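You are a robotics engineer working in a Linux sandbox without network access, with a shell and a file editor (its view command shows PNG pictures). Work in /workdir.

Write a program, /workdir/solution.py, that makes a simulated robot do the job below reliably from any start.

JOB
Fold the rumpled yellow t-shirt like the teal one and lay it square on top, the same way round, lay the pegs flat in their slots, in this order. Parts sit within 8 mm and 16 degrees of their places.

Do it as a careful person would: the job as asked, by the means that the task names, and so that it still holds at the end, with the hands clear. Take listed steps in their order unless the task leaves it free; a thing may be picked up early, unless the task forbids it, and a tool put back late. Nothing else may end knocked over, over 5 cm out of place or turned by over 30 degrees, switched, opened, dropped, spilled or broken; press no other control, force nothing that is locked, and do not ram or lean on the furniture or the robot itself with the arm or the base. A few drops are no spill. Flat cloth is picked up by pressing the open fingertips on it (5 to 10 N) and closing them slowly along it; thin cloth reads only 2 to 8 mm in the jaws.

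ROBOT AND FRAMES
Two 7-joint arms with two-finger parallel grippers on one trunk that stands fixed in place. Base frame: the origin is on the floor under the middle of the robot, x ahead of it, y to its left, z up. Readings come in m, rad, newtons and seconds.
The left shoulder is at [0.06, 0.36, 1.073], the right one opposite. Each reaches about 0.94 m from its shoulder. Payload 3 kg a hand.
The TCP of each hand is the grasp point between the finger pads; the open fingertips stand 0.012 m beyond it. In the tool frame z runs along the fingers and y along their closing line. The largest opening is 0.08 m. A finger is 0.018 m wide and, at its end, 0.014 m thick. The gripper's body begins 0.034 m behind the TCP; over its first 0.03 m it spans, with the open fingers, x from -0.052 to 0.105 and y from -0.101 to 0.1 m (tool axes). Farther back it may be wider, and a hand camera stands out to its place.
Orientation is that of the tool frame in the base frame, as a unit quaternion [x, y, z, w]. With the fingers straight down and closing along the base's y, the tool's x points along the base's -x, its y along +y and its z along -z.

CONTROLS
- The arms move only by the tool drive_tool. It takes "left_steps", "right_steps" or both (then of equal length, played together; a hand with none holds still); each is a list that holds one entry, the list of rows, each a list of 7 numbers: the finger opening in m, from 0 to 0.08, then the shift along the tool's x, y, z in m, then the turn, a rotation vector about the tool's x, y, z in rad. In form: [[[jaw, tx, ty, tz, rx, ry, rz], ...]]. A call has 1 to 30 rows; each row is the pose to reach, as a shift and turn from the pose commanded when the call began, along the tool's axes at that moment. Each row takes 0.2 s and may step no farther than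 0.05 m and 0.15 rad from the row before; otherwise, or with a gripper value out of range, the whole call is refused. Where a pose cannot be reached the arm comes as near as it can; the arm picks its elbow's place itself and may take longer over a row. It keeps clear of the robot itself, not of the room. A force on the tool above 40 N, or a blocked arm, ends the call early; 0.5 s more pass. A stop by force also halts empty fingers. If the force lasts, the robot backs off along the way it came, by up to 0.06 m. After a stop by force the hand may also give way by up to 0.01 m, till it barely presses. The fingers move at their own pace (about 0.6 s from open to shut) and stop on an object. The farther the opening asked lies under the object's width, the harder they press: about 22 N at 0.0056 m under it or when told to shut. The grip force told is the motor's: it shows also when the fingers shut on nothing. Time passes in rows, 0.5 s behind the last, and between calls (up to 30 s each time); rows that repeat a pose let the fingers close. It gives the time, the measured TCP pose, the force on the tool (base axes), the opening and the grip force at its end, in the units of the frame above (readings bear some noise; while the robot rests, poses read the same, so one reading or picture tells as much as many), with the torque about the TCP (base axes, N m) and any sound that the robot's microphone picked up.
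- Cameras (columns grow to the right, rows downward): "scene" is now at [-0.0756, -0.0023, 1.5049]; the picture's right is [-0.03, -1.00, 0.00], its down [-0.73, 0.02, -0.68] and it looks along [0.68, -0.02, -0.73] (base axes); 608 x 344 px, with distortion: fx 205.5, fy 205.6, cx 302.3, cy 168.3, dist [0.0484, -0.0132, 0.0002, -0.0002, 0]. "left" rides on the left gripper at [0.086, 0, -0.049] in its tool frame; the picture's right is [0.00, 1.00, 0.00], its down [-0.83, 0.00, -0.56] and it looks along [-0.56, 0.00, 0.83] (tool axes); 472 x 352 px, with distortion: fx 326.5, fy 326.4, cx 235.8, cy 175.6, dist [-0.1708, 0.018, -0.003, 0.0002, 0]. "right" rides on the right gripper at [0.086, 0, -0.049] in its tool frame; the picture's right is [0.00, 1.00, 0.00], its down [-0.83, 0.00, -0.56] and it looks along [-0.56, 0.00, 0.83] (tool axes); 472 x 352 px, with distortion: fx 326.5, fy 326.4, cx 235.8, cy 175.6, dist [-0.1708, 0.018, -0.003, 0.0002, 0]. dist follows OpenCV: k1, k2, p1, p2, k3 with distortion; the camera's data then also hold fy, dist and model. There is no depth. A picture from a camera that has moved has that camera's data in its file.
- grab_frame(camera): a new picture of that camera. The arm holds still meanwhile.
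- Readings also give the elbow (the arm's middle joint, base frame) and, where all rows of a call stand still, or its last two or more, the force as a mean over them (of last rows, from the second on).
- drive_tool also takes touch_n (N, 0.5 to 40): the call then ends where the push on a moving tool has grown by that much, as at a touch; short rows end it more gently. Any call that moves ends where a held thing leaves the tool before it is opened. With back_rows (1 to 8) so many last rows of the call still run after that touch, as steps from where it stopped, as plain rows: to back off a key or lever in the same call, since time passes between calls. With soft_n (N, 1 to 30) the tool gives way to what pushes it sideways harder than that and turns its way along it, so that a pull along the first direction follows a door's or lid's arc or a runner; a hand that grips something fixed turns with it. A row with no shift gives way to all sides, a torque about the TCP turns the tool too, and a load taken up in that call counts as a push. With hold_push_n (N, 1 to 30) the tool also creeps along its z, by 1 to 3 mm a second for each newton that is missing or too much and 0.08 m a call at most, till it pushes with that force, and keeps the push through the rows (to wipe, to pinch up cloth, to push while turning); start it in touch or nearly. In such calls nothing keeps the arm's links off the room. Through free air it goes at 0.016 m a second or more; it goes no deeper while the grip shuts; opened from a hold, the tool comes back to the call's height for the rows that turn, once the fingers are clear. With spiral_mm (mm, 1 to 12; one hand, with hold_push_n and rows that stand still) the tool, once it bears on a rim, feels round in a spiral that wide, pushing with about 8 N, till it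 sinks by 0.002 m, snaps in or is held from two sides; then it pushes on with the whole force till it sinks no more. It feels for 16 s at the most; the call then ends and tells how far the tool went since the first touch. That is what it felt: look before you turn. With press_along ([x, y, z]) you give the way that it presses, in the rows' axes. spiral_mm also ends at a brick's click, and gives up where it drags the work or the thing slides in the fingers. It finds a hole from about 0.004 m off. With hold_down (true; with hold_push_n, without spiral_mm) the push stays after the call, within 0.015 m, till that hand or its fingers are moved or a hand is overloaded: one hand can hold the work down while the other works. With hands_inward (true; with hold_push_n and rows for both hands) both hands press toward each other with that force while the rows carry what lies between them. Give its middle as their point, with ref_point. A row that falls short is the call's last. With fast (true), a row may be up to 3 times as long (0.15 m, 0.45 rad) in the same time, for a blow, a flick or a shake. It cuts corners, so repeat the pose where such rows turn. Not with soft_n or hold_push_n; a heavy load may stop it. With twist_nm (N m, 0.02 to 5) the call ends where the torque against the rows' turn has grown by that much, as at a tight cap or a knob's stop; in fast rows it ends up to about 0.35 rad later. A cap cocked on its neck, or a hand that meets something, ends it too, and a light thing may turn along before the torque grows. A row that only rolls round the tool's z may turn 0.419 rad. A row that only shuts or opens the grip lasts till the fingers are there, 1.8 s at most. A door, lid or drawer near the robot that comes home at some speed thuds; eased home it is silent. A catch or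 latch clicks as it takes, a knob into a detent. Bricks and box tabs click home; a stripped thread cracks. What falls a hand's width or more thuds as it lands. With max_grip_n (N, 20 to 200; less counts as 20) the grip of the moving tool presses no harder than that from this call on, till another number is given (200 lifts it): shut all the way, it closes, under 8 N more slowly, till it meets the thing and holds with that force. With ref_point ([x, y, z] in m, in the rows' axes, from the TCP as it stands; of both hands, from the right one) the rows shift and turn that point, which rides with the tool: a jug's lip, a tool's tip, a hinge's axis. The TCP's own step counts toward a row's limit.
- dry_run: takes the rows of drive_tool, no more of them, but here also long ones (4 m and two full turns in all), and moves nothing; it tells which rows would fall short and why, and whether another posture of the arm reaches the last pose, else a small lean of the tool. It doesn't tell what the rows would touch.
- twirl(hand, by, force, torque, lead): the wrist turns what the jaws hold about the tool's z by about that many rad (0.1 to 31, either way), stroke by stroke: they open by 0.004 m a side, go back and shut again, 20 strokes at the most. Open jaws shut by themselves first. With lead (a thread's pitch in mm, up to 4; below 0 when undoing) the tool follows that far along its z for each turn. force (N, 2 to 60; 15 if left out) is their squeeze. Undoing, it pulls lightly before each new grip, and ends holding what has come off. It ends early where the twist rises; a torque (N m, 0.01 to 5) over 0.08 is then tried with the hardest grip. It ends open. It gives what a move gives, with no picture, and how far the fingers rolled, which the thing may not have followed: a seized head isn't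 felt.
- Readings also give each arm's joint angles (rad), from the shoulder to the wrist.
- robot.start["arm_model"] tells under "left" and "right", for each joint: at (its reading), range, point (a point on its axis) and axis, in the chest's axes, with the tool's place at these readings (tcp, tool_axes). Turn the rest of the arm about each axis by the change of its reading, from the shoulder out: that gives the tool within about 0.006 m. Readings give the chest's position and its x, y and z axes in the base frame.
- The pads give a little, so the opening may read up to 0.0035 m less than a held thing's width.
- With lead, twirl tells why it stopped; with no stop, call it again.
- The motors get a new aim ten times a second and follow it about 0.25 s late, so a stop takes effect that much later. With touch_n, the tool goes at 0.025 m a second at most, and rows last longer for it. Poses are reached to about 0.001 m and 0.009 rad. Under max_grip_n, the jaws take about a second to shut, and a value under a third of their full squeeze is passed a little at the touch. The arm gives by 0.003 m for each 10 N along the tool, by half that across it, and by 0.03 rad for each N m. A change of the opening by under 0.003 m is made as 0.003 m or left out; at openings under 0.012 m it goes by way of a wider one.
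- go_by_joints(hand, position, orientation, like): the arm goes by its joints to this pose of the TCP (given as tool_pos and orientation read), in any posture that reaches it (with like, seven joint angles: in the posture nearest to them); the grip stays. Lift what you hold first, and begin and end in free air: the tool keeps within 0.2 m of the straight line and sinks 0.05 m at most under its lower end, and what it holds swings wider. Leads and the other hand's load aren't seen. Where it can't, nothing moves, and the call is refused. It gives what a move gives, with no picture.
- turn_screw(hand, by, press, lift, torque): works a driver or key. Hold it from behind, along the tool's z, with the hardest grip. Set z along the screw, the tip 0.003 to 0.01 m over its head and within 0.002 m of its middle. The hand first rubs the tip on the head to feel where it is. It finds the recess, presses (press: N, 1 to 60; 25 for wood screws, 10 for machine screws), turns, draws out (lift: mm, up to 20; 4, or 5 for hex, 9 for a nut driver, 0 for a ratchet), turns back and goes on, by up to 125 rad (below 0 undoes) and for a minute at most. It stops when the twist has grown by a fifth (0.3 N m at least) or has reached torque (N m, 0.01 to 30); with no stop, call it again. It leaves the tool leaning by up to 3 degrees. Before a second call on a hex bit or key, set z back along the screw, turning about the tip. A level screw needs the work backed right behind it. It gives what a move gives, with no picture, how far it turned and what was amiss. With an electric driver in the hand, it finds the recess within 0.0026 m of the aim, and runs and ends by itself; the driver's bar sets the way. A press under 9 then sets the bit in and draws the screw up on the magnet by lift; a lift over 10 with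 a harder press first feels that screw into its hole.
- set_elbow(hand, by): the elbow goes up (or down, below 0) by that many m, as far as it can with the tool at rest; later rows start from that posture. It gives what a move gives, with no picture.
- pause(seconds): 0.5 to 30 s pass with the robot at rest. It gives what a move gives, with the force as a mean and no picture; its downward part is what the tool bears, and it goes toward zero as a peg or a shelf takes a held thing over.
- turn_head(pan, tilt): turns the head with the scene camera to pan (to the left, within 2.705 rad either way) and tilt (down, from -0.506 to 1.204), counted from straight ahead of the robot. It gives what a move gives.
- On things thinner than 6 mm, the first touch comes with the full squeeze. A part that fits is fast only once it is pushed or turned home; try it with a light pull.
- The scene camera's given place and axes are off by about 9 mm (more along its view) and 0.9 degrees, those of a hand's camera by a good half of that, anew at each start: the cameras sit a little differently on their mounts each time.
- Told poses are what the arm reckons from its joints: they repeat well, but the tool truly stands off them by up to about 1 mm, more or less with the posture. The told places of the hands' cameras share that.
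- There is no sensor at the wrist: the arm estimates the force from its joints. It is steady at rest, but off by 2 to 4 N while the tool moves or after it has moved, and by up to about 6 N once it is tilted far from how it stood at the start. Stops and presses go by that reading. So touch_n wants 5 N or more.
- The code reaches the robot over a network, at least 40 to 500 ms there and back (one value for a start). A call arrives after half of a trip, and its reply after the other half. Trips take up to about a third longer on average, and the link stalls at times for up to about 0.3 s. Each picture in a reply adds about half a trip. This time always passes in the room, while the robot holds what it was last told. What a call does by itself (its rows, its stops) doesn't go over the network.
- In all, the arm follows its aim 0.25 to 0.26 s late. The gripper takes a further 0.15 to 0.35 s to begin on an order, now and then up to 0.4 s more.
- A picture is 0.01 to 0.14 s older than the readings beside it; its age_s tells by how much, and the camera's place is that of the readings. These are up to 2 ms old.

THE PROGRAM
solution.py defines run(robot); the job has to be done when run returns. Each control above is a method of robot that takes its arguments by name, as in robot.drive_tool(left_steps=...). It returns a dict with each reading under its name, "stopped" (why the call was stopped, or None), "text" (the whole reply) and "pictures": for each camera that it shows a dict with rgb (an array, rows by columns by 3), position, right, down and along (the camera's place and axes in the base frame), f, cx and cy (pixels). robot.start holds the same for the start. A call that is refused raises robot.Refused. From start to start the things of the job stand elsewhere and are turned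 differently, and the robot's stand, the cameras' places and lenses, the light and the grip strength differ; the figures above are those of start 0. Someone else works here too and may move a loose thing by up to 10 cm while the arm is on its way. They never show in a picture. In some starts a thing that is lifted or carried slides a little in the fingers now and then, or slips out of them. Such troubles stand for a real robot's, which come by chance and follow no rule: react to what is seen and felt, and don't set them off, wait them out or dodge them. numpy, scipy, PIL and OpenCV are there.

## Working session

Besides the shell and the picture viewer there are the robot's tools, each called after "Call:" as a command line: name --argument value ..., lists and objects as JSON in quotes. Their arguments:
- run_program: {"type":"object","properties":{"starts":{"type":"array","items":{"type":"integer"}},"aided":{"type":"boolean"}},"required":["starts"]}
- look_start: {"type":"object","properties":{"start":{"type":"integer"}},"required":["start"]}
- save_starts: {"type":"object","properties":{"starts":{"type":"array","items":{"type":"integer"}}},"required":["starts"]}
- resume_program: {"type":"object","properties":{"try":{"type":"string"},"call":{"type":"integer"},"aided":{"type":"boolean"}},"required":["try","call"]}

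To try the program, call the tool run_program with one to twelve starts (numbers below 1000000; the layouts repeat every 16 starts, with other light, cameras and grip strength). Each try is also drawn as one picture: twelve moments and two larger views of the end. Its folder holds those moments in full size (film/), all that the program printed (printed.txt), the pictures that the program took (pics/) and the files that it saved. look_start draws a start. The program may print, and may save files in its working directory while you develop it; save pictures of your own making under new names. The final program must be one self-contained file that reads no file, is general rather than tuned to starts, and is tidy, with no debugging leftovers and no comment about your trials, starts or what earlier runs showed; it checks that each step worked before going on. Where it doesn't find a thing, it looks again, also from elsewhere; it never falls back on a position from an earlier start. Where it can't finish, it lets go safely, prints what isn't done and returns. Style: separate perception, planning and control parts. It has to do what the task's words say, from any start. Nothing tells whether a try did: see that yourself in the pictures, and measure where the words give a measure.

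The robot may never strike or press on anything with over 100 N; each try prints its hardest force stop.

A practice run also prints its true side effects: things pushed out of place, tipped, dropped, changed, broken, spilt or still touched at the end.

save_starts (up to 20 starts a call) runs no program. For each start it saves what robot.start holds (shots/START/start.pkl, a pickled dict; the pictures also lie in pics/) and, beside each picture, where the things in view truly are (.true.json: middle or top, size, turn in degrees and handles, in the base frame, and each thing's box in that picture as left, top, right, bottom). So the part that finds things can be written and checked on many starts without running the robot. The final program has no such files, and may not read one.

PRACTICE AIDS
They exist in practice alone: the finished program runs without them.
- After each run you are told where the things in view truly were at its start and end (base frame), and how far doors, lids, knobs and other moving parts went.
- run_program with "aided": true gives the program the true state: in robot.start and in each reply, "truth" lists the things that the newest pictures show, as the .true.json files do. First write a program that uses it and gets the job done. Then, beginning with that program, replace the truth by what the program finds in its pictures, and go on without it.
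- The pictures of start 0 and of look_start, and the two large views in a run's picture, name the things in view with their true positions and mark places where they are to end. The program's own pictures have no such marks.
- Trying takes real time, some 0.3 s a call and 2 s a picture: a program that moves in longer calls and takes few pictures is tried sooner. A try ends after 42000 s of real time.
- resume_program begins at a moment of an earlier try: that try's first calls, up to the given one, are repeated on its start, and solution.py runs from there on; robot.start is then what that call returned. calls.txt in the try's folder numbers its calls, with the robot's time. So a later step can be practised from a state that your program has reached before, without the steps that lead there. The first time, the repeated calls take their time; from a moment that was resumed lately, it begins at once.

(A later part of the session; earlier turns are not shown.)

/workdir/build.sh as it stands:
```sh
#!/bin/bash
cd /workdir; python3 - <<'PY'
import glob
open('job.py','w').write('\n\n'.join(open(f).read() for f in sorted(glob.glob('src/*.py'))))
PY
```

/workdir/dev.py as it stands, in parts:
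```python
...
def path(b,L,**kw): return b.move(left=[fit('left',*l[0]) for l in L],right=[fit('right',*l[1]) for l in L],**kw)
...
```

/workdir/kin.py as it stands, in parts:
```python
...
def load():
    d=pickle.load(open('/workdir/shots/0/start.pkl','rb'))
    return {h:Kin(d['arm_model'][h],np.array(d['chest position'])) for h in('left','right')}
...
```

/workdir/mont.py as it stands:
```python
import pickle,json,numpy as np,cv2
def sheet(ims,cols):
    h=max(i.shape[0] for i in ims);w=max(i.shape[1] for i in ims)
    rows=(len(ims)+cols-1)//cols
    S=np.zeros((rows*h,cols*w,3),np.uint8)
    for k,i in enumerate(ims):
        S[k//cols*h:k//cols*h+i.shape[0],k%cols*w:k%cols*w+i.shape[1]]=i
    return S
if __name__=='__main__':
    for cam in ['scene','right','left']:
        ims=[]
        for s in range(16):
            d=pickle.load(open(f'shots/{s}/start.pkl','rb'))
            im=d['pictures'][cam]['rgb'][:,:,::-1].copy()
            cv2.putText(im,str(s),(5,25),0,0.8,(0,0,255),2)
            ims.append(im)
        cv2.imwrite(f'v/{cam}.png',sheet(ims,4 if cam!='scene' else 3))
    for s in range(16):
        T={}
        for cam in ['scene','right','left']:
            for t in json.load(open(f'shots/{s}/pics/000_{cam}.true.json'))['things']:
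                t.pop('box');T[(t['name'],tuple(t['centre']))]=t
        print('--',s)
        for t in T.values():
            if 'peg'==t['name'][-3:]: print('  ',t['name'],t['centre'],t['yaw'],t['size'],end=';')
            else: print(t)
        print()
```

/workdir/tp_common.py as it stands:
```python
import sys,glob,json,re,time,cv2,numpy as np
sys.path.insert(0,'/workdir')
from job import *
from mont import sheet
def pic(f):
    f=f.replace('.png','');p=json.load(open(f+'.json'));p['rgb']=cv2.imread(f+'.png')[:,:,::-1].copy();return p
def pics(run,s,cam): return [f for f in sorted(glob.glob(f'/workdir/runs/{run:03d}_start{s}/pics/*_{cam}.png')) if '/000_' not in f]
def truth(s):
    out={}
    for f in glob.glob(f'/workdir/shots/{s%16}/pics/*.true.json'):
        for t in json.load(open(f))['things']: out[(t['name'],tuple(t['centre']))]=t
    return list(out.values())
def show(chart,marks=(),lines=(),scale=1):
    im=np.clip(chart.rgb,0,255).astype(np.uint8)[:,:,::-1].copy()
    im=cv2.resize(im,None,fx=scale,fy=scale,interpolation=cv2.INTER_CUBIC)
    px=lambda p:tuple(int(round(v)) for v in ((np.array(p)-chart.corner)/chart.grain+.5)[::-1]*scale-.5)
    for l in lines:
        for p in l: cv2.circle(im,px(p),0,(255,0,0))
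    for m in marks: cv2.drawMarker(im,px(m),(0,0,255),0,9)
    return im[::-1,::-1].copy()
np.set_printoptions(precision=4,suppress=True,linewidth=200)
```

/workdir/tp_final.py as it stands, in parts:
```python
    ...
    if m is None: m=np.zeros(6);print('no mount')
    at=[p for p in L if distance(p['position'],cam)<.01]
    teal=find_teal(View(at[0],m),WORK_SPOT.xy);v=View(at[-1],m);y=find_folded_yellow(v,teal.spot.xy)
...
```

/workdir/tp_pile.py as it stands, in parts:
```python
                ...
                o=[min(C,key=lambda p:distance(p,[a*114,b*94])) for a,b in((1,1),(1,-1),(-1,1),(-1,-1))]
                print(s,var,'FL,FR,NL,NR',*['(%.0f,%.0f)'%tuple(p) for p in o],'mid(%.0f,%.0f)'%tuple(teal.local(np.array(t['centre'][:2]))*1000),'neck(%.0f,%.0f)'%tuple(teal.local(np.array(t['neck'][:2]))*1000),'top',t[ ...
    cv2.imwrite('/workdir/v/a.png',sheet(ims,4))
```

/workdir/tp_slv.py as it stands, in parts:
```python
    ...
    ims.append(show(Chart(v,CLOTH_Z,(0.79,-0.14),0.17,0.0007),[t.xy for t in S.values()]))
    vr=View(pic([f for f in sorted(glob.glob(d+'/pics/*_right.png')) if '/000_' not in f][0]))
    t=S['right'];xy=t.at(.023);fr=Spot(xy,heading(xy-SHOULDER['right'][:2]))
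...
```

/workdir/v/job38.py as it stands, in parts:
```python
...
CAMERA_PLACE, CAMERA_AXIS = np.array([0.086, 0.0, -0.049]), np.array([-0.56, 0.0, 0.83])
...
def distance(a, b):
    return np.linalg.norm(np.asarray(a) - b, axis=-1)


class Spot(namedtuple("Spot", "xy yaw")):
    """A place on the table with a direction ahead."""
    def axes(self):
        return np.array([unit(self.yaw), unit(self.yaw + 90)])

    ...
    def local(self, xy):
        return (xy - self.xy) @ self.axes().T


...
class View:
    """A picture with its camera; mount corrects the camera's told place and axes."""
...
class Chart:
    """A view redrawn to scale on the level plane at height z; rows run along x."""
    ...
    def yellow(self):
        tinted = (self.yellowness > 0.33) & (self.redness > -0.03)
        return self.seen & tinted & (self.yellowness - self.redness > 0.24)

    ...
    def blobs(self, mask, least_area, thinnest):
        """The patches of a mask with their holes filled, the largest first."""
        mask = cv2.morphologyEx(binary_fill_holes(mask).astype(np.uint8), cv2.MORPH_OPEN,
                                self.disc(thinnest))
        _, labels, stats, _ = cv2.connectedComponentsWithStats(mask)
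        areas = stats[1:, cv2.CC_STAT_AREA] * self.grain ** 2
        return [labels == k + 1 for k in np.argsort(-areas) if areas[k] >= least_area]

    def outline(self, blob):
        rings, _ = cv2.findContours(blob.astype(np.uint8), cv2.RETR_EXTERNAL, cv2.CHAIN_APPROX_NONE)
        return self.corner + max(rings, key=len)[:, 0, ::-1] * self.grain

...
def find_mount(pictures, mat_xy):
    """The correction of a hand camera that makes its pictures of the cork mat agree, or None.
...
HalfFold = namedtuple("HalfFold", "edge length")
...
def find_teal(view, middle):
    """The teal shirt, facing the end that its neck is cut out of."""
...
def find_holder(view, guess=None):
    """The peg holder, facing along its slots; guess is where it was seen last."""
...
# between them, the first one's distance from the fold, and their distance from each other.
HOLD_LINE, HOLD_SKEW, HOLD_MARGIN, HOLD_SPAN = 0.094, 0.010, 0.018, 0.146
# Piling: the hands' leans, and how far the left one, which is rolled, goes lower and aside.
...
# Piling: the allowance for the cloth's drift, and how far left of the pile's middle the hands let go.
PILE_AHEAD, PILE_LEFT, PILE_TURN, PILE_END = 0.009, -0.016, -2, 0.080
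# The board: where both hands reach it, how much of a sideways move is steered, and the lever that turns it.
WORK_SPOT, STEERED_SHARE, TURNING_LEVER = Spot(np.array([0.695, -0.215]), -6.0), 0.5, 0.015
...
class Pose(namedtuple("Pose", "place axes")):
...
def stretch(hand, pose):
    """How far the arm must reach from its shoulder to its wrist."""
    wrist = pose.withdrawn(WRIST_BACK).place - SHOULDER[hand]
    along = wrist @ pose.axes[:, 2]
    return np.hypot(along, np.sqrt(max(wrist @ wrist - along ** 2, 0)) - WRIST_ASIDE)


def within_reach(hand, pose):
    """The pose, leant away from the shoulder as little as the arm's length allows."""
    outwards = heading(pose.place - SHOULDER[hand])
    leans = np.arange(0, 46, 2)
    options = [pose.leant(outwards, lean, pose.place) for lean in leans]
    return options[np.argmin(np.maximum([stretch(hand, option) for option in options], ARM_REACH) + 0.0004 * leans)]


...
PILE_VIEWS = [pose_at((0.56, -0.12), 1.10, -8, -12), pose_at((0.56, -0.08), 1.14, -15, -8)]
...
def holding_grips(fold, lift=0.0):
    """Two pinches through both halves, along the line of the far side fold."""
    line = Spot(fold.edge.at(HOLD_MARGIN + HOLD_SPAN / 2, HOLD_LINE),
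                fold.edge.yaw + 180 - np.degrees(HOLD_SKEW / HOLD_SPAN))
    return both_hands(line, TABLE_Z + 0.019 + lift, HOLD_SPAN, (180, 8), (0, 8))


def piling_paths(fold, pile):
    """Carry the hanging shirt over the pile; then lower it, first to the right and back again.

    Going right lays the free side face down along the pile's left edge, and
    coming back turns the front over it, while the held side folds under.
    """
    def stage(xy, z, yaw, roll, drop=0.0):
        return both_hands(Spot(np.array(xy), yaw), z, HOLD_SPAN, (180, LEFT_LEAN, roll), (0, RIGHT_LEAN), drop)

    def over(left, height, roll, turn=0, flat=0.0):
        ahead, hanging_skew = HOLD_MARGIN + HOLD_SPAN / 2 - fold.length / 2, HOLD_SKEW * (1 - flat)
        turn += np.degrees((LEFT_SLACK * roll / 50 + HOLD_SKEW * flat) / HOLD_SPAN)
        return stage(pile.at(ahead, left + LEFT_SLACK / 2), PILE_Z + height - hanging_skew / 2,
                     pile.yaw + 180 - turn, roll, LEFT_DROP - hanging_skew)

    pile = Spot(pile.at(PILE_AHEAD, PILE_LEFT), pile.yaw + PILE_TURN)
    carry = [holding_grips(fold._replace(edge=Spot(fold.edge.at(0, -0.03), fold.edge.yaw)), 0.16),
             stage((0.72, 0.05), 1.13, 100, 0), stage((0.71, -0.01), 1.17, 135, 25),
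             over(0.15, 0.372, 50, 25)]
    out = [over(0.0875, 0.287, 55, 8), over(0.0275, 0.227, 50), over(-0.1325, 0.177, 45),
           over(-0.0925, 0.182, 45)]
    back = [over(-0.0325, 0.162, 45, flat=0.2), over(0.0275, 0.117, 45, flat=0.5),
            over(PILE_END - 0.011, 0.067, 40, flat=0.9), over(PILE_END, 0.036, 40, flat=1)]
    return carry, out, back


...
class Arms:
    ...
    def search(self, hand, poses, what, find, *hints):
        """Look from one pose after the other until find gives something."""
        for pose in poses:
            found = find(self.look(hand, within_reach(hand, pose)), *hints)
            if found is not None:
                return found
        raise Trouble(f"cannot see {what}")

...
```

View /workdir/v/a.png

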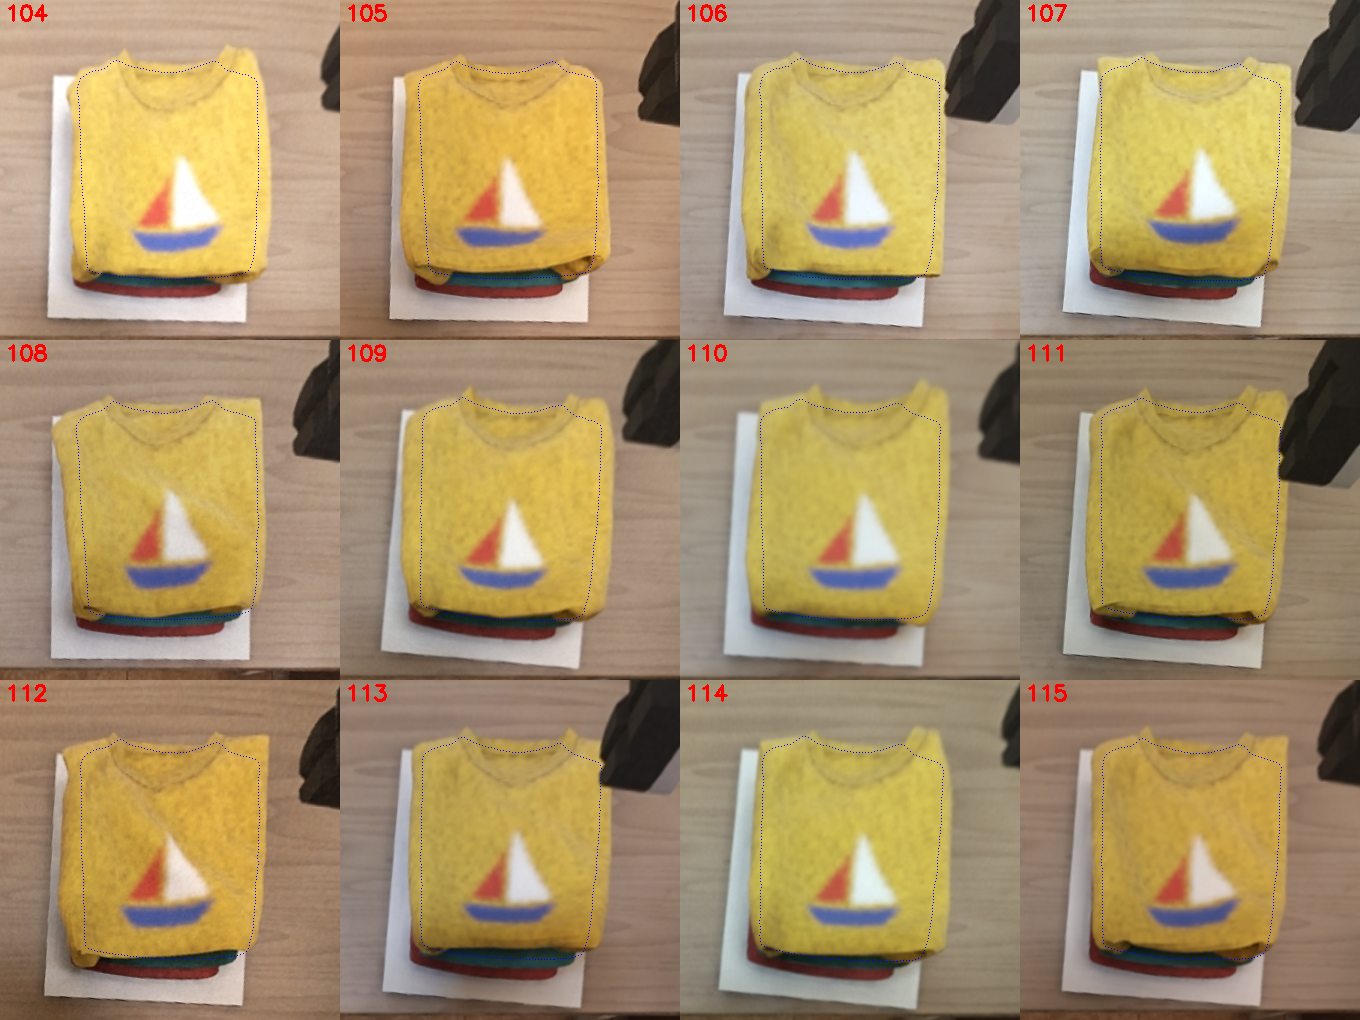

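View /workdir/v/b.png

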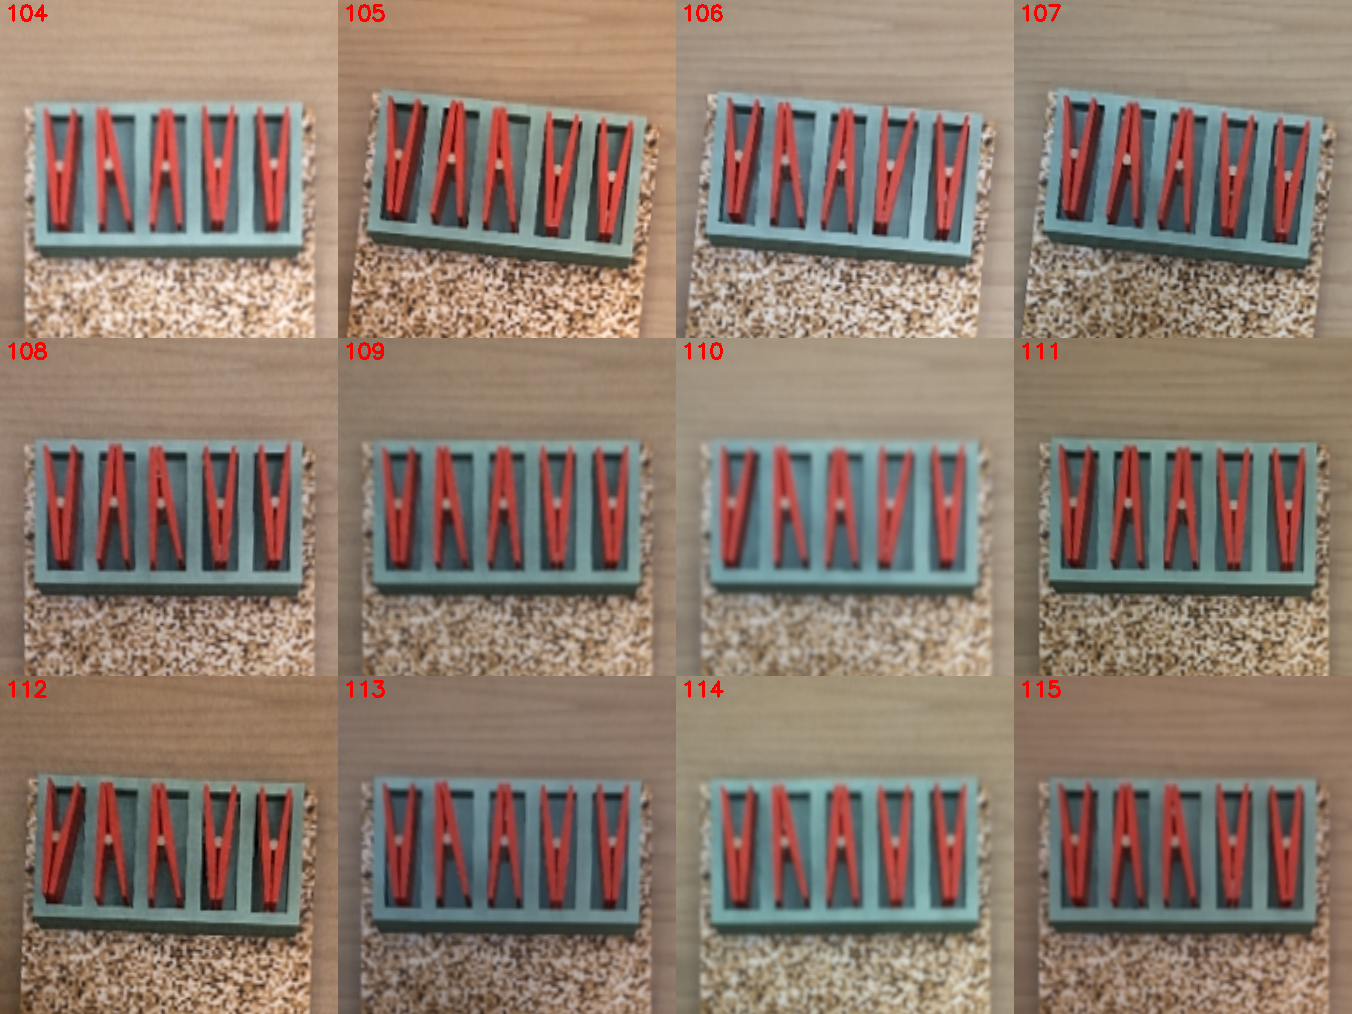

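```bash
cd /workdir; python3 - <<'E'
import json,glob
for f in glob.glob('shots/1/pics/*scene.true.json'):
    for t in json.load(open(f))['things']:
        if 'shirt' in t['name'] or 'board' in t['name']: print(t)
E
cat > tp_width.py <<'E'
# width of packet and teal from several cameras, at assumed heights
from tp_common import *
run=int(sys.argv[1])
P=within_reach('left',PILE_VIEWS[0]);cam=P.place+P.axes@CAMERA_PLACE
def edges(line,spot):
    a,l=spot.local(line).T;k=np.abs(a)<.1
    return np.array([l[k].min(),l[k].max()])*1000
for s in map(int,sys.argv[2:]):
    F=pics(run,s,'left');L=[pic(f) for f in F]
    holder=find_holder(View(L[0]));m=find_mount(L[1:5],holder.at(-.15))
    at=[(f,p) for f,p in zip(F,L) if distance(p['position'],cam)<.01]
    n=int(re.search(r'/(\d+)_left',at[-1][0]).group(1))
    R=pics(run,s,'right');num=[int(re.search(r'/(\d+)_right',f).group(1)) for f in R]
    before,after=[f for f,k in zip(R,num) if k<n][-1],[f for f,k in zip(R,num) if k>n][0]
    teal=find_teal(View(at[0][1],m),WORK_SPOT.xy);out=[]
    for name,views,zs in(('teal',[View(at[0][1],m),View(pic(before))],(.778,)),('yel',[View(at[-1][1],m),View(pic(after))],(.795,.803,.811))):
        for v in views:
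            w=[]
            for z in zs:
                c=Chart(v,z,teal.spot.xy,.2);b=c.blobs(c.teal(-.15) if name=='teal' else c.yellow(),.02,.004)[0]
                w.append(edges(c.outline(b),teal.spot))
            out.append(name+' '+' '.join('%.0f'%np.diff(e)[0] for e in w)+' (%.0f,%.0f)'%tuple(w[len(w)//2]))
    print(s,' | '.join(out))
E
python3 tp_width.py 38 $(seq 104 115); python3 tp_width.py 30 92 93 94 95 97 98 99 100
```

```text
{'name': 'yellow t-shirt', 'centre': [0.821, -0.126, 0.772], 'corners': [[0.868, -0.244, 0.748], [0.92, -0.17, 0.742], [0.75, -0.027, 0.743], [0.72, -0.075, 0.744]], 'top_z': 0.851, 'own_corners': [[0.742, -0.13, 0.741], [0.814, -0.122, 0.741], [0.87, -0.225, 0.741], [0.766, -0.049, 0.741]], 'lies_open': 0.21, 'neck': [0.905, -0.149, 0.745], 'box': [338, 144, 389, 185]}
104 teal 180 (-90,91) | teal 176 (-82,95) | yel 205 200 195 (-100,100) | yel 203 198 194 (-91,107)
105 teal 179 (-89,90) | teal 178 (-88,90) | yel 212 207 203 (-98,110) | yel 211 206 202 (-94,112)
106 teal 181 (-90,91) | teal 180 (-94,86) | yel 207 202 198 (-96,106) | yel 208 204 199 (-99,104)
107 teal 182 (-90,92) | teal 180 (-89,91) | yel 204 200 196 (-100,100) | yel 208 203 198 (-100,103)
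108 teal 180 (-89,90) | teal 190 (-92,98) | yel 212 207 203 (-95,112) | yel 222 217 212 (-98,119)
109 teal 180 (-90,90) | teal 179 (-89,91) | yel 215 211 206 (-103,108) | yel 212 208 203 (-101,107)
110 teal 181 (-90,91) | teal 177 (-91,86) | yel 205 201 197 (-100,101) | yel 206 201 196 (-101,100)
111 teal 180 (-89,90) | teal 180 (-89,91) | yel 205 201 196 (-98,103) | yel 203 199 194 (-97,102)
112 teal 178 (-89,90) | teal 185 (-96,89) | yel 212 208 203 (-98,110) | yel 219 214 210 (-103,111)
113 teal 180 (-90,90) | teal 180 (-82,98) | yel 204 200 196 (-101,99) | yel 205 200 195 (-93,107)
114 teal 182 (-90,92) | teal 183 (-86,97) | yel 206 202 197 (-104,98) | yel 208 204 199 (-97,108)
115 teal 179 (-89,90) | teal 180 (-92,88) | yel 200 195 191 (-97,99) | yel 202 198 193 (-99,99)
92 teal 179 (-89,90) | teal 184 (-98,86) | yel 199 194 191 (-96,98) | yel 205 201 197 (-105,96)
93 teal 181 (-89,91) | teal 180 (-89,91) | yel 206 202 197 (-98,104) | yel 210 206 201 (-99,107)
94 teal 180 (-89,91) | teal 184 (-98,86) | yel 201 197 192 (-93,104) | yel 206 202 197 (-100,102)
95 teal 180 (-89,91) | teal 183 (-92,91) | yel 198 194 190 (-95,100) | yel 206 201 196 (-97,104)
97 teal 181 (-90,91) | teal 183 (-89,94) | yel 211 206 202 (-98,108) | yel 216 211 206 (-99,113)
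98 teal 180 (-90,91) | teal 182 (-95,87) | yel 207 202 198 (-99,103) | yel 214 208 204 (-104,104)
99 teal 181 (-90,91) | teal 184 (-101,83) | yel 204 200 196 (-98,103) | yel 211 206 202 (-107,98)
100 teal 180 (-90,90) | teal 187 (-91,96) | yel 204 200 195 (-97,103) | yel 214 209 204 (-98,111)
```

```bash
cd /workdir; python3 - <<'E'
import json,glob
seen=set()
for f in glob.glob('shots/*/pics/*.true.json'):
    for t in json.load(open(f))['things']:
        if ('folded' in t['name'] or 'board' in t['name']) and t['name'] not in seen: seen.add(t['name']);print(t)
E
grep -h "find_folded_yellow" runs/030_start9[2-5]/log.txt | cut -c1-500; sed -n 1,200p tp_plan.py | head -60
```

```text
  = find_folded_yellow (('[0.720 -0.216] -0.8', 0), {'name': 'yellow t-shirt', 'centre': [0.705, -0.215, 0.8], 'corners': [[0.604, -0.295, 0.815], [0.816, -0.303, 0.798], [0.811, -0.119, 0.803], [0.612, -0.118, 0.813]], 'top_z': 0.833, 'own_corners': [[0.791, -0.176, 0.789], [0.782, -0.227, 0.789], [0.727, -0.175, 0.789], [0.726, -0.233, 0.804]], 'lies_open': 0.3, 'neck': [0.827, -0.228, 0.789]})
  = find_folded_yellow (('[0.710 -0.215] -3.9', 0), {'name': 'yellow t-shirt', 'centre': [0.704, -0.214, 0.801], 'corners': [[0.808, -0.323, 0.795], [0.812, -0.122, 0.801], [0.605, -0.127, 0.804], [0.599, -0.298, 0.809]], 'top_z': 0.832, 'own_corners': [[0.79, -0.183, 0.789], [0.776, -0.248, 0.798], [0.728, -0.185, 0.792], [0.729, -0.234, 0.794]], 'lies_open': 0.31, 'neck': [0.825, -0.23, 0.789]})
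  = find_folded_yellow (('[0.713 -0.211] -1.3', 0), {'name': 'yellow t-shirt', 'centre': [0.705, -0.212, 0.801], 'corners': [[0.822, -0.301, 0.804], [0.815, -0.125, 0.803], [0.605, -0.119, 0.813], [0.604, -0.298, 0.81]], 'top_z': 0.825, 'own_corners': [[0.79, -0.178, 0.789], [0.773, -0.229, 0.793], [0.737, -0.175, 0.788], [0.716, -0.229, 0.799]], 'lies_open': 0.3, 'neck': [0.826, -0.224, 0.789]})
  = find_folded_yellow (('[0.704 -0.220] -4.4', 0), {'name': 'yellow t-shirt', 'centre': [0.695, -0.215, 0.802], 'corners': [[0.805, -0.313, 0.812], [0.802, -0.139, 0.817], [0.595, -0.123, 0.8], [0.596, -0.291, 0.807]], 'top_z': 0.833, 'own_corners': [[0.777, -0.176, 0.789], [0.771, -0.242, 0.793], [0.729, -0.176, 0.789], [0.71, -0.223, 0.793]], 'lies_open': 0.29, 'neck': [0.815, -0.231, 0.789]})
from tp_common import *
import dev
def rep(name,path):
    for w in path:
        print(name,*[f"{h[0]} {np.round(p.place,3)} st{stretch(h,p):.3f} z{np.round(p.axes[:,2],2)}" for h,p in w.items()])
hem=Spot(np.array([0.58,-0.063]),0.)
a,b=halving_paths(hem)
l,r=dev.pair((0.683,-0.07),1.04,0,.277,-10,18,15);print(np.abs(a[-1]['left'].axes-dev.fit('left',*l)[1]).max(),np.abs(a[-1]['right'].axes-dev.fit('right',*r)[1]).max())
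fold=HalfFold(Spot(np.array([0.685,0.153]),-90.),0.23)
rep('hold',[holding_grips(fold)])
for p in piling_paths(fold,WORK_SPOT): rep('pile',p)
for n,V,h in [('mat',MAT_VIEWS+calibration_views(np.array([.71,.29])),'left'),('heap',HEAP_VIEWS,'left'),('open',OPEN_VIEWS,'left'),('half',HALF_VIEWS,'left'),('pile',PILE_VIEWS,'left'),('home',HOME_VIEWS,'right')]:
    print(n,[round(stretch(h,p),3) for p in V])
for x,y,psi in [(0.771,-0.485,-18),(0.777,-0.442,2),(0.753,-0.458,18)]:
    for a,b,side in[(Spot(np.array([x,y]),psi),WORK_SPOT,1),(WORK_SPOT,Spot(np.array([x,y]),psi),-1)]:
        c=board_course(a,b,side);P=sum(pushing_paths(a,b,side),[])
        print(c[-1][0],[round(s.yaw) for s,k in c[::4]],[round(k,1) for s,k in c[::5]],round(max(stretch('right',p) for p in P),3),round(min(p.place[0] for p in P),3))
```

```bash
cd /workdir; grep -rho "{[^{}]*folded teal[^{}]*}" runs/00*/printed.txt runs/01[0-2]*/printed.txt runs/0*/log.txt 2>/dev/null | head -3; grep -rl "teal" shots --include=*.json | head -3; python3 - <<'E'
import json,glob
for f in glob.glob('shots/*/pics/*.true.json'):
    for t in json.load(open(f))['things']:
        if 'teal' in t['name']: print(f,t);raise SystemExit
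E
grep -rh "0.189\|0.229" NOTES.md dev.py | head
```

```text
{'name': 'folded teal t-shirt', 'centre': [0.757, -0.46, 0.777], 'size': [0.189, 0.229, 0.021], 'yaw': -71.0, 'tilt': 0, 'foot_top_z': [0.767, 0.788]}
{'name': 'folded teal t-shirt', 'centre': [0.782, -0.5, 0.777], 'size': [0.189, 0.229, 0.021], 'yaw': -91.0, 'tilt': 0, 'foot_top_z': [0.767, 0.788]}
{'name': 'folded teal t-shirt', 'centre': [0.757, -0.46, 0.777], 'size': [0.189, 0.229, 0.021], 'yaw': -71.0, 'tilt': 0, 'foot_top_z': [0.767, 0.788]}
```

```bash
cd /workdir; python3 - <<'E'
p='src/3_planning.py';s=open(p).read()
s=s.replace("HOLD_SPAN = 0.094, 0.010, 0.018, 0.146","HOLD_SPAN = 0.080, 0.010, 0.018, 0.146")
s=s.replace("PILE_END = 0.009, -0.016, -2, 0.080","PILE_END = 0.009, -0.013, -2, 0.066")
s=s.replace("over(0.15, 0.372, 50, 25)","over(0.15, 0.358, 50, 25)")
s=s.replace('''    out = [over(0.0875, 0.287, 55, 8), over(0.0275, 0.227, 50), over(-0.1325, 0.177, 45),
           over(-0.0925, 0.182, 45)]
    back = [over(-0.0325, 0.162, 45, flat=0.2), over(0.0275, 0.117, 45, flat=0.5),
            over(PILE_END - 0.011, 0.067, 40, flat=0.9), over(PILE_END, 0.036, 40, flat=1)]''','''    out = [over(0.0875, 0.273, 55, 8), over(0.0275, 0.213, 50), over(-0.1325, 0.163, 45),
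           over(-0.0925, 0.168, 45)]
    back = [over(-0.036, 0.149, 45, flat=0.2), over(0.019, 0.108, 45, flat=0.5),
            over(PILE_END - 0.01, 0.064, 40, flat=0.9), over(PILE_END, 0.036, 40, flat=1)]''')
open(p,'w').write(s)
E
./build.sh; diff job.py v/job38.py; python3 - <<'E'
import sys;sys.path[:0]=['/workdir','/workdir/v']
import job,job38,numpy as np
for J in(job38,job):
    fold=J.HalfFold(J.Spot(np.array([0.671,0.165]),-90.),0.24)
    for p in [[J.holding_grips(fold)],*J.piling_paths(fold,J.Spot(np.array([.705,-.22]),-3))]:
        for w in p: print(*[f"{h[0]} {np.round(q.place,3)} st{J.stretch(h,q):.3f} z{np.round(q.axes[:,2],2)}" for h,q in w.items()])
    print()
E
for s in 108 109 111; do ls runs/038_start$s/pics | grep png | sed 's/_left.png/L/;s/_right.png/R/' | tr '\n' ' '; echo; done
```

```text
572c572
< HOLD_LINE, HOLD_SKEW, HOLD_MARGIN, HOLD_SPAN = 0.080, 0.010, 0.018, 0.146
---
> HOLD_LINE, HOLD_SKEW, HOLD_MARGIN, HOLD_SPAN = 0.094, 0.010, 0.018, 0.146
576c576
< PILE_AHEAD, PILE_LEFT, PILE_TURN, PILE_END = 0.009, -0.013, -2, 0.066
---
> PILE_AHEAD, PILE_LEFT, PILE_TURN, PILE_END = 0.009, -0.016, -2, 0.080
760,764c760,764
<              over(0.15, 0.358, 50, 25)]
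<     out = [over(0.0875, 0.273, 55, 8), over(0.0275, 0.213, 50), over(-0.1325, 0.163, 45),
<            over(-0.0925, 0.168, 45)]
<     back = [over(-0.036, 0.149, 45, flat=0.2), over(0.019, 0.108, 45, flat=0.5),
<             over(PILE_END - 0.01, 0.064, 40, flat=0.9), over(PILE_END, 0.036, 40, flat=1)]
---
>              over(0.15, 0.372, 50, 25)]
>     out = [over(0.0875, 0.287, 55, 8), over(0.0275, 0.227, 50), over(-0.1325, 0.177, 45),
>            over(-0.0925, 0.182, 45)]
>     back = [over(-0.0325, 0.162, 45, flat=0.2), over(0.0275, 0.117, 45, flat=0.5),
>             over(PILE_END - 0.011, 0.067, 40, flat=0.9), over(PILE_END, 0.036, 40, flat=1)]
l [0.77  0.147 0.759] st0.657 z[-0.01 -0.14 -0.99] r [0.76  0.001 0.759] st0.695 z[ 0.01  0.14 -0.99]
l [0.74  0.147 0.919] st0.620 z[-0.01 -0.14 -0.99] r [0.73  0.001 0.919] st0.660 z[ 0.01  0.14 -0.99]
l [0.707 0.122 1.13 ] st0.633 z[ 0.04 -0.2  -0.98] r [ 0.733 -0.022  1.13 ] st0.695 z[ 0.05  0.1  -0.99]
l [0.658 0.042 1.17 ] st0.642 z[-0.15 -0.44 -0.89] r [ 0.762 -0.062  1.17 ] st0.699 z[ 0.14  0.13 -0.98]
l [ 0.637 -0.041  1.153] st0.617 z[-0.24 -0.74 -0.63] r [ 0.759 -0.12   1.155] st0.698 z[ 0.04  0.07 -1.  ]
l [ 0.622 -0.122  1.068] st0.573 z[-0.03 -0.83 -0.56] r [ 0.762 -0.163  1.07 ] st0.686 z[-0.07  0.02 -1.  ]
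l [ 0.615 -0.192  1.008] st0.590 z[ 0.1  -0.77 -0.63] r [ 0.759 -0.213  1.01 ] st0.658 z[-0.07  0.01 -1.  ]
l [ 0.601 -0.352  0.958] st0.696 z[ 0.11 -0.71 -0.69] r [ 0.745 -0.372  0.96 ] st0.620 z[-0.07  0.01 -1.  ]
l [ 0.604 -0.312  0.963] st0.669 z[ 0.11 -0.71 -0.69] r [ 0.749 -0.332  0.965] st0.625 z[-0.07  0.01 -1.  ]
l [ 0.61  -0.251  0.942] st0.630 z[ 0.1  -0.71 -0.69] r [ 0.754 -0.273  0.946] st0.631 z[-0.07  0.01 -1.  ]
l [ 0.615 -0.19   0.896] st0.599 z[ 0.09 -0.72 -0.69] r [ 0.759 -0.215  0.903] st0.641 z[-0.07  0.01 -1.  ]
l [ 0.619 -0.147  0.844] st0.588 z[ 0.08 -0.66 -0.75] r [ 0.762 -0.175  0.854] st0.651 z[-0.07  0.01 -1.  ]
l [ 0.62  -0.136  0.812] st0.588 z[ 0.08 -0.66 -0.75] r [ 0.763 -0.165  0.824] st0.656 z[-0.07  0.01 -1.  ]

l [0.756 0.147 0.759] st0.644 z[-0.01 -0.14 -0.99] r [0.746 0.001 0.759] st0.682 z[ 0.01  0.14 -0.99]
l [0.726 0.147 0.919] st0.607 z[-0.01 -0.14 -0.99] r [0.716 0.001 0.919] st0.647 z[ 0.01  0.14 -0.99]
l [0.707 0.122 1.13 ] st0.633 z[ 0.04 -0.2  -0.98] r [ 0.733 -0.022  1.13 ] st0.695 z[ 0.05  0.1  -0.99]
l [0.658 0.042 1.17 ] st0.642 z[-0.15 -0.44 -0.89] r [ 0.762 -0.062  1.17 ] st0.699 z[ 0.14  0.13 -0.98]
l [ 0.637 -0.038  1.139] st0.612 z[-0.24 -0.74 -0.63] r [ 0.759 -0.117  1.141] st0.694 z[ 0.04  0.07 -1.  ]
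l [ 0.622 -0.119  1.054] st0.570 z[-0.03 -0.83 -0.56] r [ 0.762 -0.16   1.056] st0.683 z[-0.07  0.02 -1.  ]
l [ 0.615 -0.189  0.994] st0.588 z[ 0.1  -0.77 -0.63] r [ 0.759 -0.21   0.996] st0.655 z[-0.07  0.01 -1.  ]
l [ 0.601 -0.349  0.944] st0.694 z[ 0.11 -0.71 -0.69] r [ 0.746 -0.369  0.946] st0.618 z[-0.07  0.01 -1.  ]
l [ 0.604 -0.309  0.949] st0.667 z[ 0.11 -0.71 -0.69] r [ 0.749 -0.329  0.951] st0.623 z[-0.07  0.01 -1.  ]
l [ 0.609 -0.252  0.929] st0.631 z[ 0.1  -0.71 -0.69] r [ 0.754 -0.274  0.933] st0.629 z[-0.07  0.01 -1.  ]
l [ 0.614 -0.196  0.887] st0.603 z[ 0.09 -0.72 -0.69] r [ 0.758 -0.22   0.894] st0.639 z[-0.07  0.01 -1.  ]
l [ 0.618 -0.157  0.841] st0.593 z[ 0.08 -0.66 -0.75] r [ 0.761 -0.185  0.852] st0.648 z[-0.07  0.01 -1.  ]
l [ 0.619 -0.147  0.812] st0.594 z[ 0.08 -0.66 -0.75] r [ 0.762 -0.176  0.824] st0.652 z[-0.07  0.01 -1.  ]

000L 000R 000_scene.png 003L 006L 008L 011L 013L 016L 019L 022R 034L 048L 050R 057R 064R 068L 070L 088L 092R 099R 106R 109L 111L 120L 127L 129L 131L 133L 142L 149L 151L 153L 155L 164L 171L 173L 175L 177L 186L 192L 194L 196L 199L 207L 214L 216L 218L 
000L 000R 000_scene.png 003L 006L 008L 011L 013L 016L 019L 022R 034L 049L 051R 059R 066R 070L 072L 090L 093R 100R 106R 109L 112L 116L 118L 127L 134L 136L 138L 140L 149L 155L 158L 160L 162L 170L 177L 179L 181L 183L 192L 199L 201L 203L 205L 213L 220L 222L 224L 
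000L 000R 000_scene.png 004L 006L 009L 011L 014L 016L 020L 023R 035L 050L 053R 060R 067R 071L 073L 092L 095R 103R 109R 112L 115L 121L 123L 132L 139L 141L 143L 145L 154L 161L 163L 165L 167L 176L 183L 185L 187L 189L 198L 204L 206L 208L 211L 219L 226L 228L 230L 
```

```bash
cd /workdir; python3 - <<'E'
import cv2,numpy as np
from mont import sheet
ims=[]
for s,ns in((109,(109,112,116,118)),(111,(112,115,121,123))):
    for n in ns:
        im=cv2.resize(cv2.imread(f'runs/038_start{s}/pics/{n:03d}_left.png'),None,fx=.72,fy=.72);cv2.putText(im,f'{s}:{n}',(5,20),0,.6,(0,0,255),2);ims.append(im)
cv2.imwrite('v/a.png',sheet(ims,4))
E
cp job.py solution.py; cp job.py v/job39.py
```

```text
(no output)
```

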